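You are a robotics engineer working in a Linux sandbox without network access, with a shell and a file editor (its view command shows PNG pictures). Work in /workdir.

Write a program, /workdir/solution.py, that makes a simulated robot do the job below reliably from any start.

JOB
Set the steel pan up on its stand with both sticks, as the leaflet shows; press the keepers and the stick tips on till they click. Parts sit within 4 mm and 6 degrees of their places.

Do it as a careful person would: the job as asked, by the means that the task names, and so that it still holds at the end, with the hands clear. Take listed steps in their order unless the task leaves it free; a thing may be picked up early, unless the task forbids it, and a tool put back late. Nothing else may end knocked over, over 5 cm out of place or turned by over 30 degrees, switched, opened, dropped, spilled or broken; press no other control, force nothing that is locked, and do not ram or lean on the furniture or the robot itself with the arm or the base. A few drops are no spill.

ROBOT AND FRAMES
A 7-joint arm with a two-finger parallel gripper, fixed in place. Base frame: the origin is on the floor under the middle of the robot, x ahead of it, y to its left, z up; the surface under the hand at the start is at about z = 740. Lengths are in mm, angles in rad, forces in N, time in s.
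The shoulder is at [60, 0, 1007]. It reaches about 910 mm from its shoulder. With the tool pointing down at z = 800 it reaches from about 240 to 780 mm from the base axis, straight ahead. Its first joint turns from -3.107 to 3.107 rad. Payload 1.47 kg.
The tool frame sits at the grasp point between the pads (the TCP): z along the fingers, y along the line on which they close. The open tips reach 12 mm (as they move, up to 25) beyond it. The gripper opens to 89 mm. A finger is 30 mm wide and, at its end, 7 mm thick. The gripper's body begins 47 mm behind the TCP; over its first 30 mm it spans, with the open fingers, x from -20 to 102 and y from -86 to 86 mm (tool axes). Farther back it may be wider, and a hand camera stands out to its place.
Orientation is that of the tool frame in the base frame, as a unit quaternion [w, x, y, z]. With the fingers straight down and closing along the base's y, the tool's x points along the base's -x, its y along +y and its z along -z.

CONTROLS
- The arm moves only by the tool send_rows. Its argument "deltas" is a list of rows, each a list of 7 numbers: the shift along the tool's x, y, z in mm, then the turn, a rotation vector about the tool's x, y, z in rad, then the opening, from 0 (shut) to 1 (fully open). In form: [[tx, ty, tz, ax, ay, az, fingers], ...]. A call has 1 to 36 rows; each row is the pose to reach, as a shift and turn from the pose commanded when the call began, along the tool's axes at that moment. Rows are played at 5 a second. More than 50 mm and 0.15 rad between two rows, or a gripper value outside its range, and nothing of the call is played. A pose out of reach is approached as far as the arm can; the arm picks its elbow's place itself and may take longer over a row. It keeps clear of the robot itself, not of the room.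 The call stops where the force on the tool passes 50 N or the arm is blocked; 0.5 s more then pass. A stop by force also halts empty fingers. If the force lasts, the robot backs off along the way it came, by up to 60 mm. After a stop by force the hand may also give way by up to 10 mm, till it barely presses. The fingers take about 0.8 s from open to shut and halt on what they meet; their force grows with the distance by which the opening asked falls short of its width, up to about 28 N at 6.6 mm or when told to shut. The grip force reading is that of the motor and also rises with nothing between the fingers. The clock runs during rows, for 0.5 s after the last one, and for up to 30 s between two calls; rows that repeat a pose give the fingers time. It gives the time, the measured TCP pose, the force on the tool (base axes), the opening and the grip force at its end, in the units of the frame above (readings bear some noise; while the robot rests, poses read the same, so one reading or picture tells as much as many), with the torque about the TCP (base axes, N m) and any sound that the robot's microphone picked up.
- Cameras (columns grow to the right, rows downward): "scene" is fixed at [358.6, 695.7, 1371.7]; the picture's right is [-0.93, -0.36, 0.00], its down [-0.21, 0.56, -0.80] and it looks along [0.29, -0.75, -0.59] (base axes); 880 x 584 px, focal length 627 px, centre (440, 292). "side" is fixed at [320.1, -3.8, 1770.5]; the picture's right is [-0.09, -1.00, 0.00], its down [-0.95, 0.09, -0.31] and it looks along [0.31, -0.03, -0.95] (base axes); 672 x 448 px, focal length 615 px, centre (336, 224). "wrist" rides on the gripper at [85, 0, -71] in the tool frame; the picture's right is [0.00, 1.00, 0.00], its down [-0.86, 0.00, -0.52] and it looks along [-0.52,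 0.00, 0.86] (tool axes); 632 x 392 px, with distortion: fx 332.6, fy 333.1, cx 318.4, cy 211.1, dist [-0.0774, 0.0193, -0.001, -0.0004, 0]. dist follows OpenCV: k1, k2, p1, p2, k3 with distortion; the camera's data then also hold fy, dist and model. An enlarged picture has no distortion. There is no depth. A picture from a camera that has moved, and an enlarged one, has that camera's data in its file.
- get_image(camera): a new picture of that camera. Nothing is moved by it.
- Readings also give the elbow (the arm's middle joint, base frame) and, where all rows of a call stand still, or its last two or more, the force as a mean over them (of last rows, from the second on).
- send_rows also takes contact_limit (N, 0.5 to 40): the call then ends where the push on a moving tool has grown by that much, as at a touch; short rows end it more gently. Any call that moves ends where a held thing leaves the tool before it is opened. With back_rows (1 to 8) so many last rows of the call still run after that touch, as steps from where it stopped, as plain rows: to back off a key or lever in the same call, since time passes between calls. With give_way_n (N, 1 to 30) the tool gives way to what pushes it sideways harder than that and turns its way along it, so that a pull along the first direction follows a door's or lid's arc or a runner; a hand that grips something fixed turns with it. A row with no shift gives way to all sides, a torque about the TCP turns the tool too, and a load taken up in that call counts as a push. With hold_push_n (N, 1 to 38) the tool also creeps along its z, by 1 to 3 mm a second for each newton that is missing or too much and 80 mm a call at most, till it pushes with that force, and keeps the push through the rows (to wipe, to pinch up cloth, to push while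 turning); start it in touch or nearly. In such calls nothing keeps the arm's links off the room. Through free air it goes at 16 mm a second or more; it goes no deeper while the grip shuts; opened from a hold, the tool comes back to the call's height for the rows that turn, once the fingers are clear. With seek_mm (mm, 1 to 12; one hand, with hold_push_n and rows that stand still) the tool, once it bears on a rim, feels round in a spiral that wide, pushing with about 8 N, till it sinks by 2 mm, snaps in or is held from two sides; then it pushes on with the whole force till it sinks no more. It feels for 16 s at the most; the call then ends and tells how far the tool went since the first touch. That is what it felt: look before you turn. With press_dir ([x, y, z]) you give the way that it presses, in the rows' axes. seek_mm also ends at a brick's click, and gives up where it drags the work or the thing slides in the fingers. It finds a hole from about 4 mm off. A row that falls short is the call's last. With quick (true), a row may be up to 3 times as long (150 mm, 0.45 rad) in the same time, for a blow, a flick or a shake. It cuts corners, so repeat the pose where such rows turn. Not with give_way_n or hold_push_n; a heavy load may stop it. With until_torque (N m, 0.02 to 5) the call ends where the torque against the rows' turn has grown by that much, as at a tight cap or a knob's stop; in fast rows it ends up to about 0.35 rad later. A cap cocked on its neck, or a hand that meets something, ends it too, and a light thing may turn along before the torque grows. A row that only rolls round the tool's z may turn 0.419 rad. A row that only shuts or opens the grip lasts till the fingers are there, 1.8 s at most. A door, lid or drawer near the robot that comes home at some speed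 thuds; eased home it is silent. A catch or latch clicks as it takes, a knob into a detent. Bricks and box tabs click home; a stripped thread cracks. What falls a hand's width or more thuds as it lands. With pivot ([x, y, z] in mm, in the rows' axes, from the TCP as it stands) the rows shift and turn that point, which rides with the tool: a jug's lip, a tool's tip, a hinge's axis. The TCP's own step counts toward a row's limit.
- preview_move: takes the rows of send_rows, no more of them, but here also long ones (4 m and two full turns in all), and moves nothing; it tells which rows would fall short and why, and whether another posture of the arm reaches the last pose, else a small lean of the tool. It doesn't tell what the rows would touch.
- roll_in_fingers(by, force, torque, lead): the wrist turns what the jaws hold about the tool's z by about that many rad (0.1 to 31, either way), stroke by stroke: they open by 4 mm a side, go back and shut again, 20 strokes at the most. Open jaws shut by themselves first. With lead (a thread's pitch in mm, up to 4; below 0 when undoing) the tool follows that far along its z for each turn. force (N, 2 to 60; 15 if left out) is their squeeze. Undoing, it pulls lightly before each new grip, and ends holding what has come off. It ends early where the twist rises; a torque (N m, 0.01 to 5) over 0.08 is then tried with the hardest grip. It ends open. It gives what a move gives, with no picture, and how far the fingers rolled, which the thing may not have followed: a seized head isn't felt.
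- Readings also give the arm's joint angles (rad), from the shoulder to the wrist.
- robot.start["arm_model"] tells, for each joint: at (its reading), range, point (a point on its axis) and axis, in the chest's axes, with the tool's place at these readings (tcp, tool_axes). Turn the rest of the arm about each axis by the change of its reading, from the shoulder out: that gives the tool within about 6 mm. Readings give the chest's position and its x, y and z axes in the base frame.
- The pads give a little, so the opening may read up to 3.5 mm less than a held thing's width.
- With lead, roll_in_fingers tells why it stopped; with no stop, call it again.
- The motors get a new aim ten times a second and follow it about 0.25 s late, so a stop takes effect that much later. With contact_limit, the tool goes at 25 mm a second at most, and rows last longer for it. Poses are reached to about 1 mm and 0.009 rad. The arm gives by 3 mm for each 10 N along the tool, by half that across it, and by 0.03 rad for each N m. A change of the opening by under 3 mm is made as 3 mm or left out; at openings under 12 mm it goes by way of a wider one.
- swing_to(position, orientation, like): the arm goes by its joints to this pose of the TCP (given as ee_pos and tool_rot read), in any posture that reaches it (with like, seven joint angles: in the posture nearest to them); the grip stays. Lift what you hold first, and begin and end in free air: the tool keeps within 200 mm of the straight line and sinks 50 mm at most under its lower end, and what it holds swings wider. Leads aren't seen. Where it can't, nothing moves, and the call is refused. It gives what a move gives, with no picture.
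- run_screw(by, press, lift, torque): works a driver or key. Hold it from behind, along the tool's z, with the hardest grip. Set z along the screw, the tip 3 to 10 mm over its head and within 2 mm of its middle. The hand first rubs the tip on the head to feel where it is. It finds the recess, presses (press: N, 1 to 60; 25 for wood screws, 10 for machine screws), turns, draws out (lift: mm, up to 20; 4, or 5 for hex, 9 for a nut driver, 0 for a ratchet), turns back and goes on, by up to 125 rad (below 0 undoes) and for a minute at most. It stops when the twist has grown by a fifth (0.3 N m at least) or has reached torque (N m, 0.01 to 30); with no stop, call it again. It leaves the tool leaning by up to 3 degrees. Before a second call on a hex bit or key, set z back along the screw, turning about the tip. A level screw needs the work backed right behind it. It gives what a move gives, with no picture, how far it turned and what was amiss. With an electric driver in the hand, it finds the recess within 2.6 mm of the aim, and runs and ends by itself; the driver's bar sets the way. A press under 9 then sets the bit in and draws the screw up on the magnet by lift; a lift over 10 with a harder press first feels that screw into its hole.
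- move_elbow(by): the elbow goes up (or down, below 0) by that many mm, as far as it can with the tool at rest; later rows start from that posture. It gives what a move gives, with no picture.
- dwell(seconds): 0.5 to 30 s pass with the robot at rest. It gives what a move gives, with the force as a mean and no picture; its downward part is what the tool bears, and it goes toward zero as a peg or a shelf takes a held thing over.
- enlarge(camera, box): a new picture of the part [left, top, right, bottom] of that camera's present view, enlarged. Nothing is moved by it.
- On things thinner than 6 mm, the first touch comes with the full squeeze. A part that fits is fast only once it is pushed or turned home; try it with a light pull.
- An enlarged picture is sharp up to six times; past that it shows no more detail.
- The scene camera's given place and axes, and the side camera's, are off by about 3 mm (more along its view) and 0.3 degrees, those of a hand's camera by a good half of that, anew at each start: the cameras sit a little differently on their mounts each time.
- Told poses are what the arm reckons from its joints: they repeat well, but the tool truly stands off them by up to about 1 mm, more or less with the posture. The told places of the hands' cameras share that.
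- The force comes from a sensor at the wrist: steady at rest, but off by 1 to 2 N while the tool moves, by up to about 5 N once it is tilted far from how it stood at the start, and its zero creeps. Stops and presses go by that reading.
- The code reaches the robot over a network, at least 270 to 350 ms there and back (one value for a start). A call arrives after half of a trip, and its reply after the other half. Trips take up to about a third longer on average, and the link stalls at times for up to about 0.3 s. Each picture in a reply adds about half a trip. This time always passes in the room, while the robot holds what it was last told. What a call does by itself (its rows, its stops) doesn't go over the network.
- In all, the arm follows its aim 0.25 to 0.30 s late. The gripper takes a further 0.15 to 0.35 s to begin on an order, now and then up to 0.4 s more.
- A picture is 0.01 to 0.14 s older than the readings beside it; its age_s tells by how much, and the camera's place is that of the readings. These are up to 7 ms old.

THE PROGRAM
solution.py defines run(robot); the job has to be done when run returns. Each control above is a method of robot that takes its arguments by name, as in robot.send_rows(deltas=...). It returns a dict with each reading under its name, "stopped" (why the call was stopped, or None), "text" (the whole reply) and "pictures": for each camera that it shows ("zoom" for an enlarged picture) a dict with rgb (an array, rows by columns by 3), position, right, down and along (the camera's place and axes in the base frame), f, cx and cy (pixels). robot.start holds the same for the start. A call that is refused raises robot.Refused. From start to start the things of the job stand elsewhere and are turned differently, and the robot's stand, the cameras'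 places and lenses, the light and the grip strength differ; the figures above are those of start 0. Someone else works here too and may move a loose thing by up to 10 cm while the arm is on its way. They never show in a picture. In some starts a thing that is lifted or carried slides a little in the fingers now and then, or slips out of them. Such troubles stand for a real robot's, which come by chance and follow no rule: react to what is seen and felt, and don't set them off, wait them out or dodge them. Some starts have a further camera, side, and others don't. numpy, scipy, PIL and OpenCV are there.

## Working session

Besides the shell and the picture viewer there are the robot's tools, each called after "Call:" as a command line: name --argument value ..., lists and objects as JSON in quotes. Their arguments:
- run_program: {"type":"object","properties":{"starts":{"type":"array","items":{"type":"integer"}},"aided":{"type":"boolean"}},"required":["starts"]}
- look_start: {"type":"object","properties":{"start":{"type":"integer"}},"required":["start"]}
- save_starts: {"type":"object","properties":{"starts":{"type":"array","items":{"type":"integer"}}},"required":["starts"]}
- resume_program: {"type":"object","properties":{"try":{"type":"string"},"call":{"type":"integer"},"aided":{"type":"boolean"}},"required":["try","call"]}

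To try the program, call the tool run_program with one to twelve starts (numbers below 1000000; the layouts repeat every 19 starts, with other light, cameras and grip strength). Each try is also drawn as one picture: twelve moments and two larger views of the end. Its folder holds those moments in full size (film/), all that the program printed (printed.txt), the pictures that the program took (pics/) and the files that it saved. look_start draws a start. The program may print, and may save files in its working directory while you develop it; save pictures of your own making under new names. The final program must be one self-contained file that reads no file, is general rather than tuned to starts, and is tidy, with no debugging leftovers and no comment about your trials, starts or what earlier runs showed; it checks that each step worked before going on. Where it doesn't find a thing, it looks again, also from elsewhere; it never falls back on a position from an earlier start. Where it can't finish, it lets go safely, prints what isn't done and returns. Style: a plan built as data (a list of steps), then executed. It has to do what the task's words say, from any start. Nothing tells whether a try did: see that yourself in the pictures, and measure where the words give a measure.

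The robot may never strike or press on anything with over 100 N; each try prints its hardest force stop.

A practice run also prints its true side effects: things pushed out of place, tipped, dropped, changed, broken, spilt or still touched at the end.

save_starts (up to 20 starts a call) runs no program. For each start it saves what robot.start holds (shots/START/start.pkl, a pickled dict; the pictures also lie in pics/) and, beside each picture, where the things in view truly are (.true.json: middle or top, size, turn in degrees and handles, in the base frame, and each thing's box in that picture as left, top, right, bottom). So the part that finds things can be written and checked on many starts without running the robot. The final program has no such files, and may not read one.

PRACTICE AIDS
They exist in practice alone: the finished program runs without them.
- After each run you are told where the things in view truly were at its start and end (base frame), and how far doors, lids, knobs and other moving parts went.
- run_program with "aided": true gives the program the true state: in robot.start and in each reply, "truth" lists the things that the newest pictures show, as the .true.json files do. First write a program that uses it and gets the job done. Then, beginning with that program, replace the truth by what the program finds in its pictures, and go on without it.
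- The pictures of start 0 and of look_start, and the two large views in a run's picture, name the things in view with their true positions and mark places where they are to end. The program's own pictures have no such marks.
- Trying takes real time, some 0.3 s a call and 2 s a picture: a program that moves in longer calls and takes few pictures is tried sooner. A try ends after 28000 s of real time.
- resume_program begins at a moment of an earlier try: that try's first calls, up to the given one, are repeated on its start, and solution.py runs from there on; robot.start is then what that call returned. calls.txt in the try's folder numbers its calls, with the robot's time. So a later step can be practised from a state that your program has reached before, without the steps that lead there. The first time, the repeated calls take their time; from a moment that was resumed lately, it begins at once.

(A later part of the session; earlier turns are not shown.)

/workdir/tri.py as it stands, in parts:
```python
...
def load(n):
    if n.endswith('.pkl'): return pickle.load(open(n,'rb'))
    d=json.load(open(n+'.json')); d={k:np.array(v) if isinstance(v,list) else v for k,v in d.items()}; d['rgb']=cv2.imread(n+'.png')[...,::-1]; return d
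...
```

```bash
cd /workdir && cat src/20_fit.py && cat dbg.py && cat base.py && cat reach.py && cat mont.py
```

```text
# ---------------------------------------------------------------- fitting shapes to the edges in pictures

class Trace:
    """The visible edges of a shape in one view, cut into pieces, and the picture's edges across each piece."""

    def __init__(self, view, shape, T, reach, others=()):
        self.view = view
        points = apply(T, shape.points)
        front = np.sum((shape.normals @ T[:3, :3].T) * points[shape.quads[:, 0]], 1) < 0
        a, b = front[shape.edges[:, 2]], front[shape.edges[:, 3]]
        drawn = (a != b) | (a & shape.crease)
        ends, outline = shape.edges[drawn, :2], (a != b)[drawn]
        pixels = view.pixels(points)
        length = np.linalg.norm(pixels[ends[:, 1]] - pixels[ends[:, 0]], axis=1)
        count = np.where(length > 1.5, np.clip(np.ceil(length / 12), 1, 80), 0).astype(int)
        edge = np.repeat(np.arange(len(ends)), count)
        share = (np.arange(len(edge)) - np.repeat(np.cumsum(count) - count, count) + 0.5) / count[edge]
        start, run = points[ends[edge, 0]], points[ends[edge, 1]] - points[ends[edge, 0]]
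        middle = start + run * share[:, None]
        at = view.pixels(middle)
        seen = view.inside(at, 4) & (middle[:, 2] > 20)
        for cover, place in [(shape, T), *view.covers, *others]:
            seen[seen] = ~cover.hides(place, middle[seen])
        edge, middle, self.at = edge[seen], middle[seen], at[seen]
        along = view.pixels(middle + run[seen] * 0.5 / count[edge, None]) - self.at
        half = np.linalg.norm(along, axis=1)
        self.across = np.c_[along[:, 1], -along[:, 0]] / np.maximum(half, 1e-6)[:, None]
        self.weight = np.minimum(half / 6, 1)
        self.outline = outline[edge]
        self.points = apply(inv(T), middle)
        self.ends, self.share = ends[edge], share[seen]
        self.scale = view.focal[0] / middle[:, 2]
        self.span = int(np.clip(reach * np.median(self.scale), 4, 60)) + 3 if len(edge) else 4
        self.steps = np.arange(-self.span, self.span + 1.0)
        self.peaks = np.zeros((len(edge), len(self.steps)))
        self.places = self.peaks + self.steps
        if len(edge):
            self.scan(along)

    def scan(self, along):
        """Find how strong the picture's edges are across each piece, and where they lie to a part of a pixel."""
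        grid = self.at[:, None] + self.steps[:, None] * self.across[:, None]
        lines = [(grid + along[:, None] * t).astype(np.float32) for t in np.linspace(-0.8, 0.8, 7)]
        colour = np.mean([cv2.remap(self.view.rgb, line, None, cv2.INTER_LINEAR, borderMode=cv2.BORDER_REPLICATE)
                          for line in lines], 0)
        slope = gaussian_filter1d(np.sqrt(colour + 8), 0.8, axis=1, order=1, mode="nearest")
        slope = np.linalg.norm(slope, axis=2)
        before, after = np.roll(slope, 1, 1), np.roll(slope, -1, 1)
        peak = (slope > before) & (slope >= after)
        peak[:, [0, -1]] = False
        self.places += peak * 0.5 * (before - after) / np.minimum(before - 2 * slope + after, -1e-9)
        self.peaks = peak * slope ** 2 / (slope ** 2 + 0.25 ** 2)

    def offsets(self, T):
        return np.sum((self.view.pixels(apply(T, self.points)) - self.at) * self.across, 1)


def solve(traces, slopes, x, sigma, search):
    """The change of the parameters x that lays the traces best on the pictures' edges."""
    span = max(t.span for t in traces)

    def stack(name):
        return np.concatenate([np.pad(getattr(t, name), [(0, 0), (span - t.span,) * 2]) for t in traces])

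    peaks, places = stack("peaks"), stack("places")
    weight = np.concatenate([t.weight for t in traces])
    scale = np.concatenate([t.scale for t in traces])
    J = slopes * sigma
    rows = np.arange(len(J))[:, None]
    fine = np.maximum(0.7, 0.2 * scale)[:, None]

    def pull(step, width):
        miss = places - (J @ step)[:, None]
        belief = peaks * np.exp(-0.5 * (miss / width) ** 2)
        total = belief.sum(1)
        return (belief * places).sum(1) / (total + 1e-9), belief.max(1), total / (total + 0.15)

    def refine(step, widths):
        for width in widths:
            target, _, trust = pull(step, fine * width)
            w = weight * trust / (2 * fine[:, 0] * width) ** 2
            step = np.linalg.solve((J.T * w) @ J + np.eye(len(x)), (J.T * w) @ target - x / sigma)
        return step

    def merit(step):
        return weight @ pull(step, fine * 1.3)[1] - 0.5 * np.sum((step + x / sigma) ** 2)

    steps = [refine(np.zeros(len(x)), (2, 1.4, 1, 1))]
    if search:
        blur = max(1.0, span / 12)
        table = gaussian_filter1d(maximum_filter1d(peaks, int(2 * blur) | 1, axis=1), blur, axis=1)
        table[:, [0, -1]] = 0
        draws = np.random.default_rng(0).normal(size=(len(x), 3000)) * np.linspace(0.2, 1.2, 3000)
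        score = weight @ table[rows, np.clip(np.rint(J @ draws).astype(int) + span, 0, 2 * span)]
        steps += [refine(draws[:, k], (4, 3, 2, 1.4, 1, 1)) for k in np.argsort(-score)[:6]]
    step = max(steps, key=merit)
    return step * sigma, pull(step, fine * 2)[1]


def align(items, place, sigma, reach, rounds=3):
    """Fit parameters of spread sigma; place(x) gives the pose of each (view, shape, others) in its camera's frame.

    Returns the parameters, the share of the outlines that the pictures bear out, and how much outline was seen."""
    sigma = np.asarray(sigma, float)
    x = np.zeros(len(sigma))
    for k in range(rounds):
        traces = [Trace(view, shape, T, reach if k == 0 else reach / 3, others)
                  for (view, shape, others), T in zip(items, place(x))]
        weight = np.concatenate([t.weight * t.outline for t in traces])
        if weight.sum() < 2:
            return x, 0.0, 0.0
        slopes = np.array([np.concatenate([t.offsets(T) for t, T in zip(traces, place(x + d))]) / d.sum()
                           for d in np.diag(sigma * 0.02)]).T
        step, support = solve(traces, slopes, x, sigma, k == 0)
        x = x + step
    return x, weight @ (support > 0.3) / weight.sum(), weight.sum()
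import pickle, json
from core import *
from mont import mont
np.set_printoptions(precision=2,suppress=True,linewidth=200)
def loadpic(n):
    if n.endswith('.pkl'): return pickle.load(open(n,'rb'))
    d=json.load(open(n+'.json')); d={k:np.array(v) if isinstance(v,list) else v for k,v in d.items()}; d['rgb']=cv2.imread(n+'.png')[...,::-1]; return d
def draw(view, things, k=1, gain=1.0):
    im=np.clip(view.rgb[...,::-1]*gain,0,255).astype(np.uint8)
    im=cv2.resize(im,None,fx=k,fy=k,interpolation=cv2.INTER_CUBIC)
    for shape,T in things:
        t=Trace(view,shape,T,1)
        for p,a,w,pk,pl in zip(t.at,t.across,t.weight,t.peaks,t.places):
            d=np.array([-a[1],a[0]])*w*2.5
            ok=(pk*(abs(pl)<1.5)).max()>0.3
            P=lambda q: tuple(int(v) for v in np.rint(((q+.5)*k-.5)*16))
            cv2.line(im,P(p-d),P(p+d),(0,255,0) if ok else (255,0,255),1,cv2.LINE_AA,4)
    return im
def shapefit(views, build, p0, sig, iters=6, reach=2.5):
    """build(params dict) -> list of (view, shape, T_obj_in_cam)"""
    names=list(p0); x0=np.array([p0[n] for n in names],float); sigma=np.array([sig[n] for n in names],float); x=np.zeros(len(names))
    B=lambda x: build(dict(zip(names,x0+x)))
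    for it in range(iters):
        b=B(x); tr=[Trace(v,s,T,reach if it<2 else 1) for v,s,T in b]
        J=[]
        for d in np.diag(sigma*0.02):
            o=[]
            for t,(v,s,T) in zip(tr,B(x+d)):
                P=s.points[t.ends[:,0]]*(1-t.share[:,None])+s.points[t.ends[:,1]]*t.share[:,None]
                o.append(np.sum((v.pixels(apply(T,P))-t.at)*t.across,1))
            J.append(np.concatenate(o)/d.sum())
        step,sup=solve(tr,np.array(J).T,x,sigma,it==0); x=x+step
    print('support',(sup>.3).mean())
    return dict(zip(names,x0+x)),B(x)
import numpy as np, cv2, pickle
from scipy.spatial.transform import Rotation as Rot
D=np.pi/180
def Rz(a): return Rot.from_rotvec([0,0,a]).as_matrix()
def frame(head, tilt=0.):
    c,s=np.cos(tilt),np.sin(tilt)
    return Rz(head)@np.array([[c,0,s],[0,-1,0],[s,0,-c]])
def quat(R):
    x,y,z,w=Rot.from_matrix(R).as_quat(); return [w,x,y,z]
CAM=np.array([85.,0,-70.6]); TILT=np.arctan2(.517,.856)
class Arm:
    def __init__(s,robot):
        s.r=robot; s.g=1.; s.take(robot.start); s.n=0
    def take(s,r):
        s.last=r; s.p=np.array(r['ee_pos'],float); w,x,y,z=r['tool_rot']; s.R=Rot.from_quat([x,y,z,w]).as_matrix(); return r
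    def rows(s,p,R,g,step=40,ang=.12):
        d=s.R.T@(np.array(p)-s.p); rv=Rot.from_matrix(s.R.T@R).as_rotvec()
        n=int(max(1,np.ceil(np.linalg.norm(d)/step),np.ceil(np.linalg.norm(rv)/ang)))
        return [[*map(float,d*k/n),*map(float,rv*k/n),g] for k in range(1,n+1)]
    def go(s,p,R=None,g=None,step=40,ang=.12,**kw):
        if g is not None: s.g=g
        R=s.R if R is None else R
        rows=s.rows(p,R,s.g,step,ang)
        r=s.take(s.r.send_rows(deltas=rows[:36],**kw))
        if len(rows)>36 and not r['stopped']: return s.go(p,R,g,step,ang,**kw)
        print('go',np.round(p,1),'err',np.round(s.p-p,1),np.round(Rot.from_matrix(R.T@s.R).as_rotvec(),3),'F',r['contact_force'],'T',r['wrist_torque'],'w',r['gripper_width'],r['joint angles'],r['stopped'],list(r.get('pictures',{})),r['time_s'])
        return r
    def grip(s,w,n=1):
        s.g=w/89
        r=s.take(s.r.send_rows(deltas=[[0,0,0,0,0,0,s.g]]*n)); print('grip',w,r['gripper_width'],r['grip_force'],r['contact_force'],r['wrist_torque'],r['time_s']); return r
    def swing(s,p,R,like):
        r=s.take(s.r.swing_to(position=list(map(float,p)),orientation=quat(R),like=like)); print(r['text']); return r
    def view(s,target,head,tilt,dist):
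        R=frame(head,tilt); along=R@np.array([-np.sin(TILT),0,np.cos(TILT)]); down=R@np.array([-np.cos(TILT),0,-np.sin(TILT)])
        ray=along-0.25*down; ray/=np.linalg.norm(ray)
        s.go(np.array(target)-dist*ray-R@CAM,R)
    def shot(s,name,cam='wrist',box=None):
        r=s.r.enlarge(camera=cam,box=box) if box else s.r.get_image(camera=cam)
        pic=r['pictures']['zoom' if box else cam]
        pickle.dump(dict(pic,p=s.p,R=s.R),open(name+'.pkl','wb')); cv2.imwrite(name+'.png',pic['rgb'][...,::-1]); return pic
def zoom_at(a,name,cam,P,half):
    c=a.r.start['pictures'][cam]; d=np.array(P)-c['position']; z=d@c['along']
    u,v=c['cx']+c['f']*(d@c['right'])/z,c['cy']+c['f']*(d@c['down'])/z; h=half*c['f']/z
    H,W=c['rgb'].shape[:2]
    return a.shot(name,cam,[int(max(0,u-1.5*h)),int(max(0,v-h)),int(min(W,u+1.5*h)),int(min(H,v+h))])
from dbg import *
def stretch(T):
    d=T[:3,3]-247*T[:3,2]-[60,0,1007]; al=d@T[:3,2]; return np.hypot(al,np.sqrt(d@d-al*al)-76)
def things(i):
    th={}
    for c in ['scene','side','wrist']:
        for t in json.load(open(f'shots/{i}/pics/000_{c}.true.json'))['things']: th[(t['name'],tuple(t['centre']))]=t
    return list(th.values())
if __name__=='__main__':
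  for i in range(19):
    out=[]
    for t in things(i):
        x,y,_=t['centre']; n=t['name'].split()[-1]; az=np.arctan2(y,x-60)
        if n=='post': f=lambda a: shift(x,y,918-24+30)@hand((t['yaw']+90)*DEG,a*DEG)@shift(z=-6)
        elif n=='stick': f=lambda a: shift(x,y,887-20+30)@hand(az,a*DEG)@shift(z=-6)
        elif n=='brace': f=lambda a: shift(x,y,741)@turn(z=t['yaw']*DEG)@shift(40*np.sign(y))@turn(x=a*DEG)@hand(0,0)@shift(z=-25)
        elif n in('keeper','tip'): f=lambda a: shift(x,y,741)@hand(az,a*DEG)@shift(z=-25)
        else: continue
        out.append((n,next((a for a in range(0,70) if stretch(f(a))<642),None)))
    print(i,sorted(out))
import sys, cv2, numpy as np
def mont(files, out, cols=2, w=None):
    ims=[cv2.imread(f) if isinstance(f,str) else f for f in files]
    if w: ims=[cv2.resize(i,(w,int(i.shape[0]*w/i.shape[1])),interpolation=cv2.INTER_AREA) for i in ims]
    H=max(i.shape[0] for i in ims); W=max(i.shape[1] for i in ims)
    rows=(len(ims)+cols-1)//cols
    M=np.zeros((rows*H,cols*W,3),np.uint8)
    for k,i in enumerate(ims):
        M[k//cols*H:k//cols*H+i.shape[0], k%cols*W:k%cols*W+i.shape[1]]=i
    cv2.imwrite(out,M)
if __name__=='__main__':
    mont(sys.argv[4:], sys.argv[1], int(sys.argv[2]), int(sys.argv[3]) or None)
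```

View /workdir/start0/pics/000_scene.png

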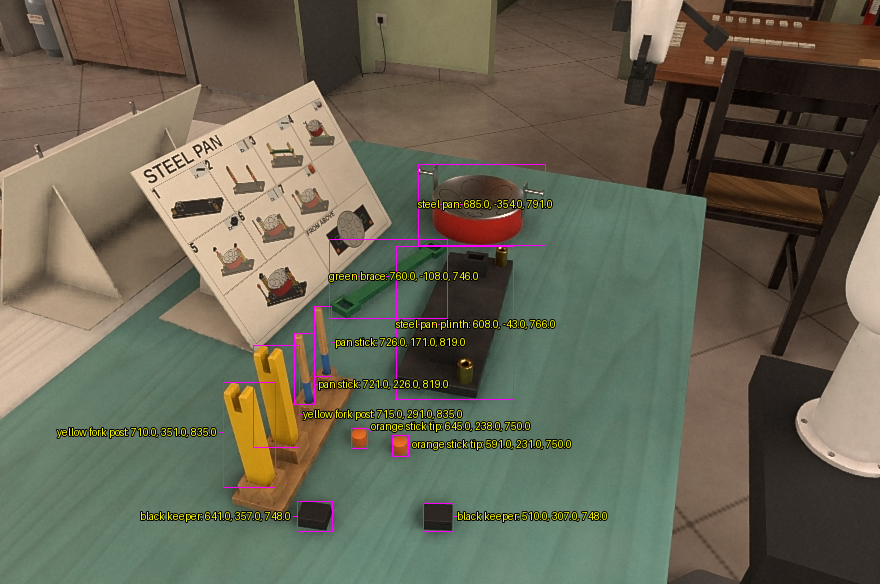

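```bash
cd /workdir && ls runs/00[2-6]_start0 v && cat m_plinth.py m_pan.py m_rest.py m_fing.py && cat solution.py && cat shots/0/pics/000_scene.true.json | head -c 2500
```

```text
runs/002_start0:
calls.txt
film
film.png
pics
printed.txt
solution.py

runs/003_start0:
brace.pkl
brace.png
bracez.pkl
bracez.png
calls.txt
ear.pkl
ear.png
ear2.pkl
ear2.png
ear2z.pkl
ear2z.png
ear3.pkl
ear3.png
ear3z.pkl
ear3z.png
earz.pkl
earz.png
film
film.png
keeper.pkl
keeper.png
keeperz.pkl
keeperz.png
over.pkl
over.png
pan.pkl
pan.png
panz.pkl
panz.png
pics
plinth.pkl
plinth.png
plinthz.pkl
plinthz.png
posts.pkl
posts.png
postsz.pkl
postsz.png
printed.txt
scene.pkl
scene.png
side.pkl
side.png
sockL.pkl
sockL.png
sockLz.pkl
sockLz.png
sockR.pkl
sockR.png
sockR2.pkl
sockR2.png
sockR2z.pkl
sockR2z.png
sockRz.pkl
sockRz.png
solution.py
sticks.pkl
sticks.png
sticksz.pkl
sticksz.png
tip.pkl
tip.png
tipz.pkl
tipz.png

runs/004_start0:
calls.txt
film
film.png
g0.pkl
g0.png
g20.pkl
g20.png
g45.pkl
g45.png
g89.pkl
g89.png
gall.pkl
gall.png
h0.pkl
h0.png
hall.pkl
hall.png
pics
pre.pkl
pre.png
pres.pkl
pres.png
printed.txt
solution.py
w0.pkl
w0.png
w20.pkl
w20.png
w45.pkl
w45.png
w89.pkl
w89.png

runs/005_start0:
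calls.txt
film
film.png
held.pkl
held.png
helds.pkl
helds.png
helds2.pkl
helds2.png
pics
printed.txt
solution.py

runs/006_start0:
calls.txt
film
film.png
held.pkl
held.png
helds.pkl
helds.png
helds2.pkl
helds2.png
pics
printed.txt
solution.py

v:
a.png
b.png
c.png
from dbg import *
names=['over','plinth','plinthz','sockR','sockRz','sockR2','sockR2z','sockL','sockLz','brace','pan','ear','ear3']
pics=[loadpic(f'runs/003_start0/{n}.pkl') for n in names]; views=[View(p) for p in pics]
def plinth(p):
    S=[block(p['L'],p['W'],0,p['h'])]
    for s in (1,-1):
        S.append(sleeve((p['ox'],p['oy']),(p['ix'],p['iy']),p['h'],p['sz'],p['m'],at=shift(s*p['sx'],p['sy'])))
        S.append(sleeve((p['br'],)*2,(p['bi'],)*2,p['h'],p['bz'],p['bm'],24,at=shift(s*p['bx'],p['by'])))
    return Shape(*S)
p0=dict(x=608,y=-43,z=740,a=-83*DEG,L=165,W=58,h=20,ox=13.7,oy=18.7,ix=8.5,iy=13.5,sz=50,m=1.6,sx=112,sy=0,br=10.2,bi=5.4,bz=52,bm=1.6,bx=148,by=-36,c0=0,c1=0,c2=0,c3=0,c4=0,c5=0,du=0,dv=0,dzu=0,dzv=0)
sig={k:1. for k in p0}; sig.update(a=.01,z=.3,L=.1,W=.1,c0=1.5,c1=1.5,c2=2,c3=.003,c4=.003,c5=.003,ix=.3,iy=.3,m=.3,bm=.3,bi=.3,sz=2,du=.001,dv=.001,dzu=.3,dzv=.3)
import copy
def build(p):
    s=plinth(p); T=shift(p['x'],p['y'],p['z'])@turn(z=p['a']); C=twist([p[f'c{i}'] for i in range(6)])
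    out=[]
    for v,n in zip(views,names):
        v=copy.copy(v); v.centre=v.centre+([p['dzu'],p['dzv']] if n.endswith('z') else [p['du'],p['dv']])
        out.append((v,s,inv(v.pose@C)@T))
    return out
p,b=shapefit(views,build,p0,sig,8)
print({k:round(float(v),4 if k in('a','c3','c4','c5') else 2) for k,v in p.items()}, p['a']/DEG)
mont([draw(v,[(s,T)],1,1.6) for v,s,T in b][1:10],'v/a.png',3)
exec(open('m_rest.py').read().split('# brace')[0])
def pan(p):
    R=p['R']; B=p['B']
    S=[Solid([(0,0,0),(p['R0'],p['R0'],0),(R,R,p['h0']),(B,B,p['h0']+.3),(B,B,p['h']),(p['Ri'],p['Ri'],p['hi']),(0,0,p['h']-15)],48)]
    for s in (0,np.pi):
        S.append(block(p['t'],p['w'],p['z0'],p['H'],at=turn(z=s)@shift(p['sx'])))
        at=turn(z=s)@shift(0,0,p['pz'])@turn(y=np.pi/2)
        r,h=p['pr'],p['hr']
        S.append(Solid([(0,0,92.7),(r,r,92.7),(r,r,p['e0']),(p['hr0'],p['hr0'],p['e0']),(h,h,p['e2']),(h,h,p['e1']),(0,0,p['e1'])],16,at))
    return [(Shape(*S),shift(p['x'],p['y'],740)@turn(z=p['a']*DEG))]
V=vs(['pan','panz','ear','earz','ear2','ear2z','ear3','ear3z','sockR','brace','sockR2','bracez','plinth','over'])
go(V,pan,dict(x=685.5,y=-353.5,a=0,R=90,R0=89,B=91,h0=56,h=59,Ri=88.5,hi=59,t=1.2,w=12,z0=30,H=102,sx=91.5,pz=86,pr=3.5,e0=122.7,e2=124,e1=127,hr=6.5,hr0=5),dict(a=.5,z0=2,t=.2,H=.3,e1=.3,pr=.3,B=.3,R=.3,hr0=.3),[2,3,5,7,8,9,11,12])
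mont(ims,'v/a.png',3)
a=cv2.imread('runs/002_start0/pics/014_zoom.png')[0:240,290:620]
cv2.imwrite('v/b.png',cv2.resize(a,None,fx=3,fy=3,interpolation=cv2.INTER_CUBIC))
from dbg import *
import sys
C=twist([-0.6,-.92,1.38,-.0029,-.0005,-.0005])
def vs(names,run='003'): return [View(loadpic(f'runs/{run}_start0/{n}.pkl')) for n in names]
def show(p): print({k:round(float(v),2) for k,v in p.items()})
ims=[]
def go(views,make,p0,sig,ks):
    s={k:1. for k in p0}; s.update(sig)
    def build(p):
        return [(v,sh,inv(v.pose@C)@T) for v in views for sh,T in make(p)]
    p,b=shapefit(views,build,p0,s,8); show(p)
    for k in ks: ims.append(draw(views[k],[(s,T) for v,s,T in b if v is views[k]],1,1.4))
# brace
def brace(p):
    S=[block(p['bl'],p['bw'],p['b0'],p['b1'])]+[sleeve((p['ox'],p['oy']),(p['ix'],p['iy']),0,p['h'],p['m'],at=shift(s*p['sx'])) for s in (1,-1)]
    return [(Shape(*S),shift(p['x'],p['y'],740)@turn(z=p['a']*DEG))]
go(vs(['brace','bracez','pan','plinth','sockR']),brace,dict(x=760,y=-108,a=-108,bl=96,bw=12,b0=0,b1=12,ox=16,oy=20,ix=8.8,iy=13.8,h=12,m=1.5,sx=112),dict(h=.2,ix=.3,iy=.3,m=.3,bl=.01,a=.5),[0,1])
# rack
def post(p):
    S=[block(p['px'],p['py'],0,p['fz'])]
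    for s in (1,-1):
        hy=(p['py']-p['slot'])/2
        S.append(block(p['px'],hy,p['fz'],p['H'],p['bev'],at=shift(0,s*(p['slot']+hy))))
    return Shape(*S)
def rack(p):
    T=shift(p['x'],p['y'],740)@turn(z=p['a']*DEG)
    S=[block(p['L'],p['W'],0,p['h'])]
    for x in (p['x0'],p['x1']): S.append(block(p['ox'],p['oy'],p['h'],p['sz'],at=shift(x)))
    for x in (p['x2'],p['x3']): S.append(block(p['r'],p['r'],p['h'],p['rz'],sides=24,at=shift(x)))
    for x in (p['x0'],p['x1']):
        S.append(block(p['px'],p['py'],p['sz'],p['fz'],at=shift(x)))
        for s in (1,-1):
            hy=(p['py']-p['slot'])/2
            S.append(block(p['px'],hy,p['fz'],p['H'],p['bev'],at=shift(x,s*(p['slot']+hy))))
    for x in (p['x2'],p['x3']): S.append(block(p['sr'],p['sr'],p['rz'],p['sH'],p['sb'],sides=24,at=shift(x)))
    return [(Shape(*S),T)]
go(vs(['posts','postsz','sticks','sticksz','plinth','over']),rack,dict(x=718,y=261,a=-85,L=110,W=32,h=12,x0=-90,x1=-30,x2=35,x3=90,ox=15,oy=20,sz=36,r=11,rz=32,px=8,py=13,fz=154,slot=4.5,H=178,bev=1.5,sr=5,sH=147,sb=1.2),dict(a=.5,L=.2,px=.2,py=.2,slot=.5,bev=.4,sr=.2,sb=.3,fz=3,sz=2,rz=2,ox=2,oy=2,x0=.1,H=.4,sH=.4),[0,1,2,3])
def keeper(p): return [(Shape(block(p['hx'],p['hy'],0,p['h'],p['b'])),shift(p['x'],p['y'],740)@turn(z=p['a']*DEG))]
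go(vs(['keeper','keeperz','plinth','over']),keeper,dict(x=510,y=307,a=-71,hx=11.5,hy=16.5,h=17,b=.5),dict(b=.1,h=.5),[1])
def tip(p): return [(Shape(Solid([(0,0,0),(p['r'],p['r'],0),(p['r'],p['r'],p['h']),(p['r']*.75,p['r']*.75,p['h']+(p['H']-p['h'])*.66),(0,0,p['H'])],24)),shift(p['x'],p['y'],740))]
go(vs(['tip','tipz','plinth','sockL','posts','sticks']),tip,dict(x=591,y=231,r=9.5,h=17,H=21),{},[1,3])
def pan(p):
    R=p['R']
    S=[Solid([(0,0,0),(R,R,0),(R,R,p['h']),(R-p['lip'],R-p['lip'],p['h']),(0,0,p['h']-15)],48)]
    for s in (0,np.pi):
        S.append(block(p['t'],p['w'],p['z0'],p['H'],at=turn(z=s)@shift(p['sx'])))
        at=turn(z=s)@shift(0,0,p['pz'])@turn(y=np.pi/2)
        S.append(block(p['pr'],p['pr'],p['sx']+p['t'],p['e0'],sides=16,at=at)); S.append(block(p['hr'],p['hr'],p['e0'],p['e1'],sides=16,at=at))
    return [(Shape(*S),shift(p['x'],p['y'],740)@turn(z=p['a']*DEG))]
go(vs(['pan','panz','ear','earz','ear2','ear2z','ear3','ear3z','sockR','brace','sockR2']),pan,dict(x=685,y=-354,a=0,R=90.5,h=58,lip=2,t=1.3,w=12,z0=25,H=102,sx=91.5,pz=86,pr=3.8,e0=122.5,e1=127,hr=7),dict(a=.5,h=2,z0=5,t=.3,H=.4,e1=.3,pr=.3),[0,2,3,5,7,8,9])
mont(ims,'v/a.png',4)
from dbg import *
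def tipz(w): return np.sqrt(55**2-(w/2-9)**2)-29.85
def fingers(p,w):
    S=[]
    for s in (0,np.pi):
        at=turn(z=s)@shift(0,w/2+p['g'],tipz(w)+p['dz'])@turn(x=-np.pi/2)  # local z outward, local y back along the finger
        S.append(block(p['pw'],p['pl'],0,p['pt'],at=at@shift(0,p['pl']+p['p0']),corner=p['pc']))
        S.append(block(p['fw'],p['fl'],p['pt'],p['ft'],at=at@shift(0,p['fl']+p['f0']),corner=p['fc']))
        S.append(block(p['bw'],20,p['ft'],p['bt'],at=at@shift(0,20+p['b0'])))
    return Shape(*S)
def tool(s):
    w,x,y,z=s['tool_rot']; T=shift(*s['ee_pos']); T[:3,:3]=Rotation.from_quat([x,y,z,w]).as_matrix(); return T
S=[pickle.load(open(f'shots/{i}/start.pkl','rb')) for i in range(19)]
V=[View(s['pictures']['wrist']) for s in S]
M=np.array([untwist(inv(tool(s))@v.pose) for s,v in zip(S,V)]); print(M.mean(0).tolist(),M.std(0).tolist())
MOUNT=twist(M.mean(0)); print(np.round(MOUNT,4).tolist())
W=[89]*19; K=list(range(19))
for n,w in [('004_start0/w45',45.1),('004_start0/w20',20.5),('004_start0/w0',0),('005_start0/held',0),('003_start0/plinth',89),('004_start0/pre',25)]:
    V.append(View(loadpic(f'runs/{n}.pkl'))); W.append(w); K.append(0)
p0=dict(g=0,dz=0,pw=15,pl=19,pt=1.2,p0=0,pc=3,fw=16,fl=20.5,ft=6.5,f0=-.5,fc=4,bw=7,bt=14,b0=13)
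sig={k:.7 for k in p0}; sig.update(g=.05,dz=.05,p0=.3,pt=.3,bt=1.5,b0=2,pw=.1,bw=.3)
for i in range(19):
    for j in range(6): p0[f'c{i}_{j}']=0; sig[f'c{i}_{j}']=[1.2,1.2,1.8,.002,.002,.002][j]
def build(p):
    F={w:fingers(p,w) for w in set(W)}
    return [(v,F[w],inv(MOUNT@twist([p[f'c{k}_{j}'] for j in range(6)]))) for v,w,k in zip(V,W,K)]
p,b=shapefit(V,build,p0,sig,5,2)
print({k:round(float(v),2) for k,v in p.items() if '_' not in k})
C=np.array([[p[f'c{k}_{j}']*(1 if j<3 else 1000) for j in range(6)] for k in range(19)]); print(C, C.mean(0), C.std(0))
mont([draw(v,[(s,T)],2,2.5)[460:,160:1100] for v,s,T in [b[i] for i in (0,3,5,7,19,20,21,24)]],'v/a.png',2)
import numpy as np, cv2, pickle
from scipy.spatial.transform import Rotation as Rot
D=np.pi/180
def Rz(a): return Rot.from_rotvec([0,0,a]).as_matrix()
def frame(head, tilt=0.):
    c,s=np.cos(tilt),np.sin(tilt)
    return Rz(head)@np.array([[c,0,s],[0,-1,0],[s,0,-c]])
def quat(R):
    x,y,z,w=Rot.from_matrix(R).as_quat(); return [w,x,y,z]
CAM=np.array([85.,0,-70.6]); TILT=np.arctan2(.517,.856)
class Arm:
    def __init__(s,robot):
        s.r=robot; s.g=1.; s.take(robot.start); s.n=0
    def take(s,r):
        s.last=r; s.p=np.array(r['ee_pos'],float); w,x,y,z=r['tool_rot']; s.R=Rot.from_quat([x,y,z,w]).as_matrix(); return r
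    def rows(s,p,R,g,step=40,ang=.12):
        d=s.R.T@(np.array(p)-s.p); rv=Rot.from_matrix(s.R.T@R).as_rotvec()
        n=int(max(1,np.ceil(np.linalg.norm(d)/step),np.ceil(np.linalg.norm(rv)/ang)))
        return [[*map(float,d*k/n),*map(float,rv*k/n),g] for k in range(1,n+1)]
    def go(s,p,R=None,g=None,step=40,ang=.12,**kw):
        if g is not None: s.g=g
        R=s.R if R is None else R
        rows=s.rows(p,R,s.g,step,ang)
        r=s.take(s.r.send_rows(deltas=rows[:36],**kw))
        if len(rows)>36 and not r['stopped']: return s.go(p,R,g,step,ang,**kw)
        print('go',np.round(p,1),'err',np.round(s.p-p,1),np.round(Rot.from_matrix(R.T@s.R).as_rotvec(),3),'F',r['contact_force'],'T',r['wrist_torque'],'w',r['gripper_width'],r['joint angles'],r['stopped'],list(r.get('pictures',{})),r['time_s'])
        return r
    def grip(s,w,n=1):
        s.g=w/89
        r=s.take(s.r.send_rows(deltas=[[0,0,0,0,0,0,s.g]]*n)); print('grip',w,r['gripper_width'],r['grip_force'],r['contact_force'],r['wrist_torque'],r['time_s']); return r
    def swing(s,p,R,like):
        r=s.take(s.r.swing_to(position=list(map(float,p)),orientation=quat(R),like=like)); print(r['text']); return r
    def view(s,target,head,tilt,dist):
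        R=frame(head,tilt); along=R@np.array([-np.sin(TILT),0,np.cos(TILT)]); down=R@np.array([-np.cos(TILT),0,-np.sin(TILT)])
        ray=along-0.25*down; ray/=np.linalg.norm(ray)
        s.go(np.array(target)-dist*ray-R@CAM,R)
    def shot(s,name,cam='wrist',box=None):
        r=s.r.enlarge(camera=cam,box=box) if box else s.r.get_image(camera=cam)
        pic=r['pictures']['zoom' if box else cam]
        pickle.dump(dict(pic,p=s.p,R=s.R),open(name+'.pkl','wb')); cv2.imwrite(name+'.png',pic['rgb'][...,::-1]); return pic
def zoom_at(a,name,cam,P,half):
    c=a.r.start['pictures'][cam]; d=np.array(P)-c['position']; z=d@c['along']
    u,v=c['cx']+c['f']*(d@c['right'])/z,c['cy']+c['f']*(d@c['down'])/z; h=half*c['f']/z
    H,W=c['rgb'].shape[:2]
    return a.shot(name,cam,[int(max(0,u-1.5*h)),int(max(0,v-h)),int(min(W,u+1.5*h)),int(min(H,v+h))])
def run(robot):
    a=Arm(robot)
    a.swing([480,-100,1080],frame(0,20*D),[0,0,0,1.7,0,1.4,0])
    R=frame(0,10*D); P=np.array([560,100,1000.])
    def rep(tag,r):
        a.take(r); print(tag,np.round(a.p-P,1),np.round(Rot.from_matrix(R.T@a.R).as_rotvec()*1000),(np.array(r['joint angles'])*1000).round().astype(int),r['contact_force'])
    a.go(P,R)
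    for s in (1,-1):
        for i in range(16): rep('y',robot.send_rows(deltas=[[0,.25*s,0,0,0,0,1]]))
    for s in (1,-1):
        for i in range(14): rep('rz',robot.send_rows(deltas=[[0,0,0,0,0,.0015*s,1]]))
    for i in range(4): rep('wig',robot.send_rows(deltas=[[6,6,6,.03,.03,.03,1],[0,0,0,0,0,0,1]]))
    for i in range(4): rep('wig-',robot.send_rows(deltas=[[-6,-6,-6,-.03,-.03,-.03,1],[0,0,0,0,0,0,1]]))
    for i in range(4): rep('wigd',robot.send_rows(deltas=[[2*k,2*k,2*k,.01*k,.01*k,.01*k,1] for k in (1,-.8,.6,-.45,.3,-.2,.1,0)]))
    def pan():
        t=[t for t in robot.get_image(camera='scene')['truth'] if t['name']=='steel pan'][0]; print(t); return np.array(t['centre'])
    a.go([593.5,-353.5,950],frame(-90*D),g=20/89); pan(); a.go([593.,-354,900],frame(-90*D)); c=pan()
    x,y=c[0]-91.5,c[1]
    a.go([x,y,900],frame(-90*D)); a.go([x,y,870],frame(-90*D));  a.go([x,y,850],frame(-90*D),step=2,contact_limit=3)
    a.go(a.p+[0,0,1]); print(a.grip(0,4)['text'])
    a.go(a.p+[0,0,30],step=3); print(robot.dwell(seconds=1)['text']); pan()
    a.shot('held'); zoom_at(a,'helds','scene',c+[0,0,50],100)
    print(robot.dwell(seconds=20)['text']); pan()
    zoom_at(a,'helds2','scene',c+[0,0,50],100)
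    a.go(a.p-[0,0,30],step=3); a.grip(20)
{"time_s": 0.0, "things": [{"name": "steel pan plinth", "centre": [608.0, -43.0, 766.0], "size": [330.0, 116.0, 52.0], "yaw": -83.0, "tilt": 0, "foot_top_z": [740.0, 792.0], "box": [396, 246, 513, 399]}, {"name": "yellow fork post", "centre": [710.0, 351.0, 835.0], "size": [16.0, 26.0, 166.0], "yaw": -85.0, "tilt": 0, "foot_top_z": [752.0, 918.0], "box": [223, 382, 275, 487]}, {"name": "pan stick", "centre": [721.0, 226.0, 819.0], "size": [10.0, 10.0, 135.0], "yaw": -85.0, "tilt": 0, "foot_top_z": [752.0, 887.0], "box": [294, 333, 314, 404]}, {"name": "yellow fork post", "centre": [715.0, 291.0, 835.0], "size": [16.0, 26.0, 166.0], "yaw": -85.0, "tilt": 0, "foot_top_z": [752.0, 918.0], "box": [253, 345, 299, 447]}, {"name": "pan stick", "centre": [726.0, 171.0, 819.0], "size": [10.0, 10.0, 135.0], "yaw": -85.0, "tilt": 0, "foot_top_z": [752.0, 887.0], "box": [314, 306, 331, 376]}, {"name": "green brace", "centre": [760.0, -108.0, 746.0], "size": [256.0, 40.0, 12.0], "yaw": -108.0, "tilt": 0, "foot_top_z": [740.0, 752.0], "box": [329, 239, 447, 318]}, {"name": "steel pan", "centre": [685.0, -354.0, 791.0], "size": [254.0, 182.0, 102.0], "yaw": 0.0, "tilt": 0, "foot_top_z": [740.0, 842.0], "handles": [[776.0, -355.0, 832.0], [593.0, -354.0, 832.0]], "box": [418, 164, 545, 245]}, {"name": "black keeper", "centre": [510.0, 307.0, 748.0], "size": [23.0, 33.0, 17.0], "yaw": -71.0, "tilt": 0, "foot_top_z": [740.0, 757.0], "box": [423, 503, 453, 531]}, {"name": "orange stick tip", "centre": [645.0, 238.0, 750.0], "size": [19.0, 19.0, 21.0], "yaw": -106.0, "tilt": 0, "foot_top_z": [740.0, 761.0], "box": [351, 428, 367, 448]}, {"name": "black keeper", "centre": [641.0, 357.0, 748.0], "size": [23.0, 33.0, 17.0], "yaw": -77.0, "tilt": 0, "foot_top_z":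 [740.0, 757.0], "box": [297, 501, 332, 531]}, {"name": "orange stick tip", "centre": [591.0, 231.0, 750.0], "size": [19.0, 19.0, 21.0], "yaw": -78.0, "tilt": 0, "foot_top_z": [740.0, 761.0], "box": [392, 435, 408, 456]}]}
```

```bash
cd /workdir && ls runs/002_start0/pics | head -60; python3 - <<'E'
import json
t=json.load(open('shots/0/pics/000_side.true.json'))
print(t.keys())
for x in t['things']: print(x)
E
cat runs/006_start0/printed.txt | tail -30
```

```text
000_scene.json
000_scene.png
000_side.json
000_side.png
000_wrist.json
000_wrist.png
001_zoom.json
001_zoom.png
002_zoom.json
002_zoom.png
003_zoom.json
003_zoom.png
004_zoom.json
004_zoom.png
005_zoom.json
005_zoom.png
006_zoom.json
006_zoom.png
007_zoom.json
007_zoom.png
008_zoom.json
008_zoom.png
009_zoom.json
009_zoom.png
010_zoom.json
010_zoom.png
012_zoom.json
012_zoom.png
013_zoom.json
013_zoom.png
014_zoom.json
014_zoom.png
015_zoom.json
015_zoom.png
dict_keys(['time_s', 'things'])
{'name': 'steel pan plinth', 'centre': [608.0, -43.0, 766.0], 'size': [330.0, 116.0, 52.0], 'yaw': -83.0, 'tilt': 0, 'foot_top_z': [740.0, 792.0], 'box': [244, 197, 446, 303]}
{'name': 'yellow fork post', 'centre': [710.0, 351.0, 835.0], 'size': [16.0, 26.0, 166.0], 'yaw': -85.0, 'tilt': 0, 'foot_top_z': [752.0, 918.0], 'box': [72, 169, 117, 217]}
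{'name': 'pan stick', 'centre': [721.0, 226.0, 819.0], 'size': [10.0, 10.0, 135.0], 'yaw': -85.0, 'tilt': 0, 'foot_top_z': [752.0, 887.0], 'box': [163, 168, 187, 200]}
{'name': 'yellow fork post', 'centre': [715.0, 291.0, 835.0], 'size': [16.0, 26.0, 166.0], 'yaw': -85.0, 'tilt': 0, 'foot_top_z': [752.0, 918.0], 'box': [112, 162, 152, 211]}
{'name': 'pan stick', 'centre': [726.0, 171.0, 819.0], 'size': [10.0, 10.0, 135.0], 'yaw': -85.0, 'tilt': 0, 'foot_top_z': [752.0, 887.0], 'box': [198, 162, 218, 194]}
{'name': 'green brace', 'centre': [760.0, -108.0, 746.0], 'size': [256.0, 40.0, 12.0], 'yaw': -108.0, 'tilt': 0, 'foot_top_z': [740.0, 752.0], 'box': [300, 141, 444, 191]}
{'name': 'steel pan', 'centre': [685.0, -354.0, 791.0], 'size': [254.0, 182.0, 102.0], 'yaw': 0.0, 'tilt': 0, 'foot_top_z': [740.0, 842.0], 'handles': [[776.0, -355.0, 832.0], [593.0, -354.0, 832.0]], 'box': [463, 105, 576, 250]}
{'name': 'black keeper', 'centre': [510.0, 307.0, 748.0], 'size': [23.0, 33.0, 17.0], 'yaw': -71.0, 'tilt': 0, 'foot_top_z': [740.0, 757.0], 'box': [129, 313, 151, 338]}
{'name': 'orange stick tip', 'centre': [645.0, 238.0, 750.0], 'size': [19.0, 19.0, 21.0], 'yaw': -106.0, 'tilt': 0, 'foot_top_z': [740.0, 761.0], 'box': [174, 237, 187, 251]}
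{'name': 'black keeper', 'centre': [641.0, 357.0, 748.0], 'size': [23.0, 33.0, 17.0], 'yaw': -77.0, 'tilt': 0, 'foot_top_z': [740.0, 757.0], 'box': [102, 241, 122, 264]}
{'name': 'orange stick tip', 'centre': [591.0, 231.0, 750.0], 'size': [19.0, 19.0, 21.0], 'yaw': -78.0, 'tilt': 0, 'foot_top_z': [740.0, 761.0], 'box': [179, 267, 192, 280]}
chest axes: [[1.0, 0.0, 0.0], [0.0, 1.0, 0.0], [0.0, 0.0, 1.0]]
go [ 593.5 -354.5  886.2] err [-0.8  0.3 -0.5] [-0.003  0.003 -0.004] F [0.2, 0.0, -4.0] T [-0.01, 0.25, -0.01] w 4.5 [-0.632, 0.658, 0.066, 1.349, -0.049, 1.136, 1.011] None [] 112.9
time_s: 114.7
ee_pos: [592.7, -354.2, 885.7]
tool_rot: [0.001, 0.708, -0.707, 0.0]
contact_force: [-0.3, -0.1, -3.4]
mean force: [-0.31, -0.07, -3.52]
wrist_torque: [0.01, 0.23, -0.01]
gripper_width: 4.5
grip_force: 26.3
joint angles: [-0.634, 0.658, 0.066, 1.349, -0.049, 1.136, 1.009]
elbow: [240.2, -128.0, 1206.9]
chest position: [0.0, 0.1, 1007.0]
chest axes: [[1.0, 0.0, -0.0001], [0.0, 1.0, 0.0], [0.0001, 0.0, 1.0]]
{'name': 'steel pan', 'centre': [675.0, -353.0, 805.0], 'size': [254.0, 182.0, 102.0], 'yaw': 0.0, 'tilt': 10, 'foot_top_z': [734.0, 877.0], 'handles': [[772.0, -353.0, 831.0], [591.0, -353.0, 861.0]]}
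time_s: 137.3
ee_pos: [592.7, -354.2, 885.7]
tool_rot: [0.001, 0.708, -0.707, 0.0]
contact_force: [-0.2, 0.0, -3.5]
mean force: [-0.31, -0.06, -3.48]
wrist_torque: [-0.01, 0.23, 0.0]
gripper_width: 4.5
grip_force: 26.4
joint angles: [-0.634, 0.658, 0.066, 1.351, -0.047, 1.134, 1.009]
elbow: [240.2, -128.0, 1206.9]
chest position: [0.0, 0.1, 1007.0]
chest axes: [[1.0, 0.0, -0.0001], [0.0, 1.0, 0.0], [0.0001, 0.0, 1.0]]
{'name': 'steel pan', 'centre': [675.0, -353.0, 805.0], 'size': [254.0, 182.0, 102.0], 'yaw': 0.0, 'tilt': 10, 'foot_top_z': [734.0, 877.0], 'handles': [[772.0, -353.0, 831.0], [591.0, -353.0, 861.0]]}
go [ 592.7 -354.2  855.7] err [-0.1 -0.5  0.9] [ 0.008 -0.003  0.001] F [-0.5, 0.7, -1.8] T [-0.15, 0.06, 0.01] w 2.9 [-0.635, 0.682, 0.065, 1.395, -0.04, 1.059, 1.005] None [] 141.6
grip 20 19.8 0.1 [0.1, 0.2, -0.5] [-0.04, 0.01, -0.01] 143.3
```

```bash
cd /workdir && python3 mont.py v/a.png 3 0 runs/003_start0/{over,plinth,pan,ear,ear2z,posts,keeperz,tipz,sockRz}.png
```

```text
(no output)
```

View /workdir/v/a.png

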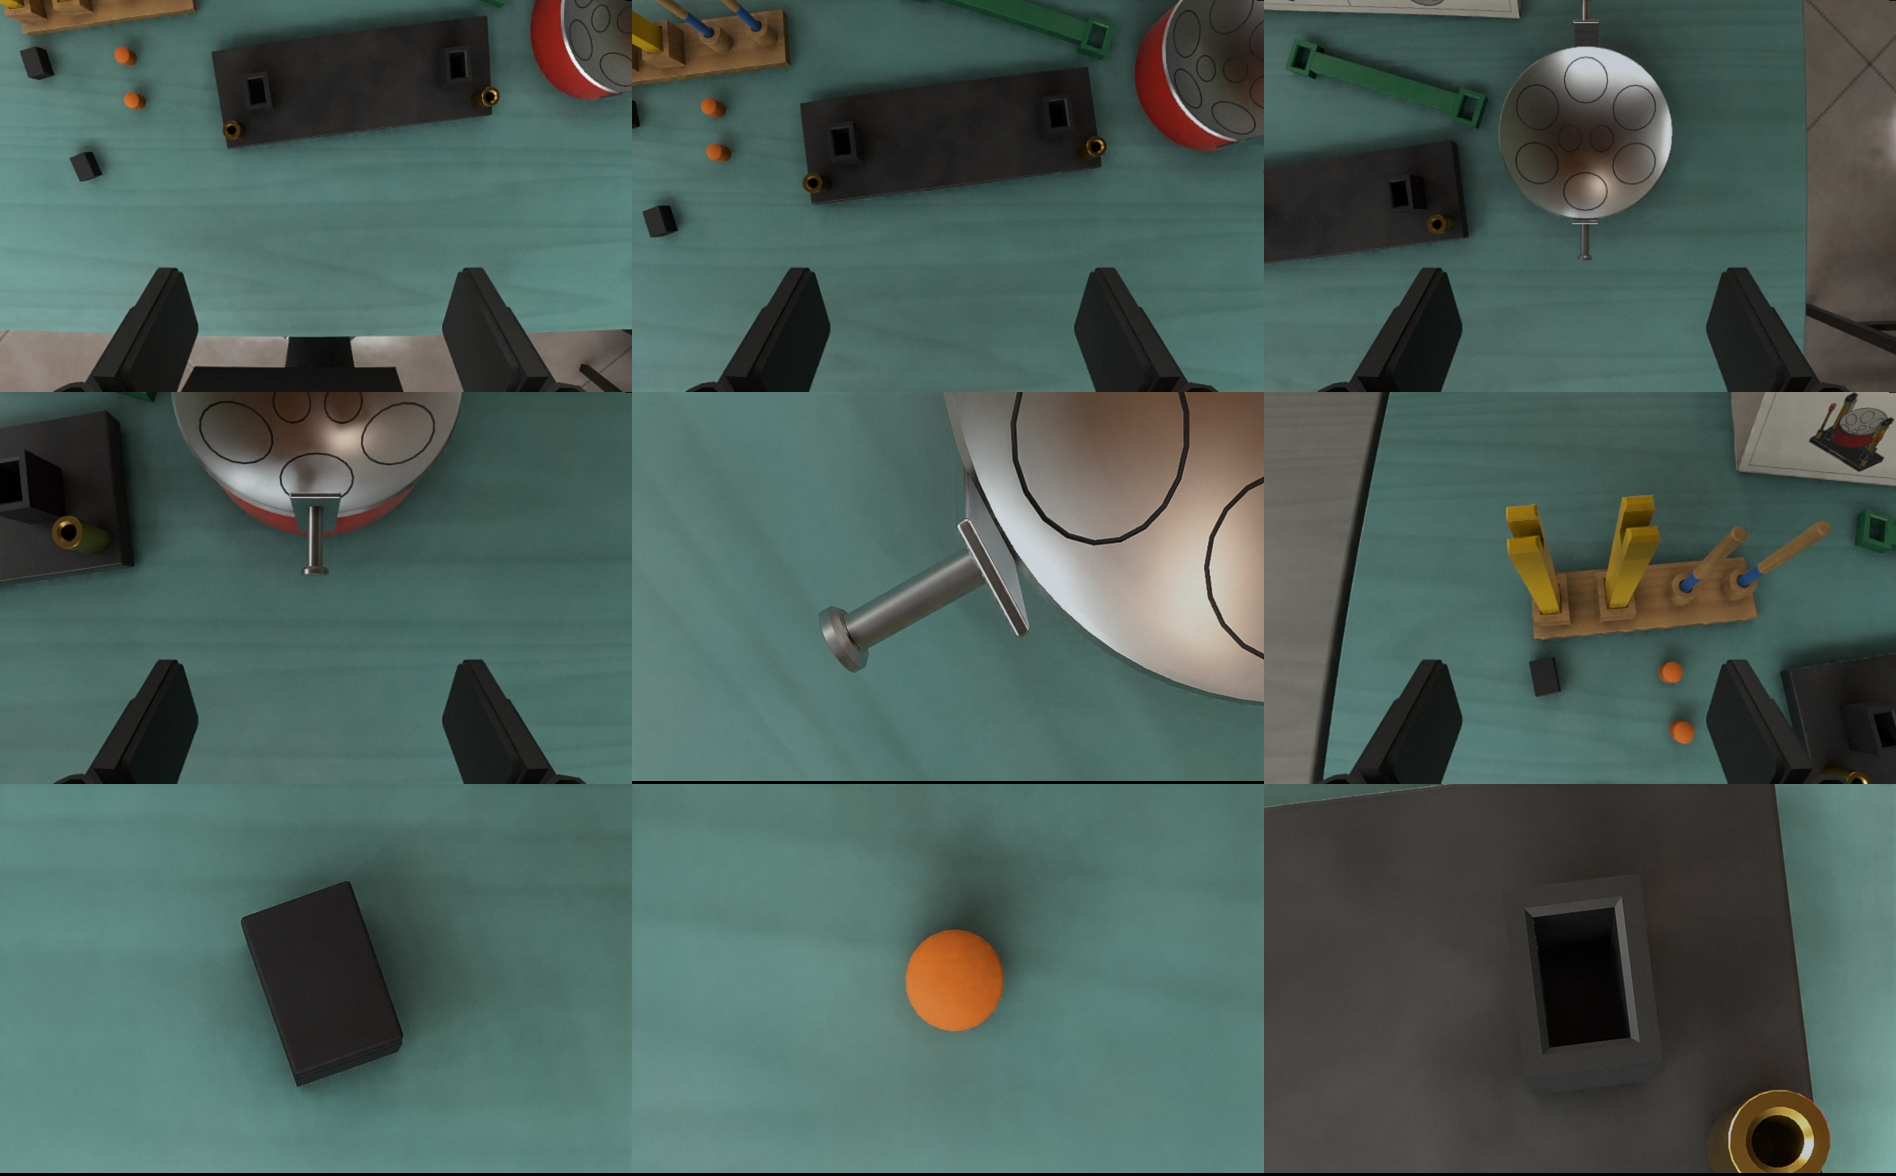

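```bash
cd /workdir && python3 mont.py v/a.png 3 0 runs/002_start0/pics/0{01,02,03,12,13,14}_zoom.png
```

```text
(no output)
```

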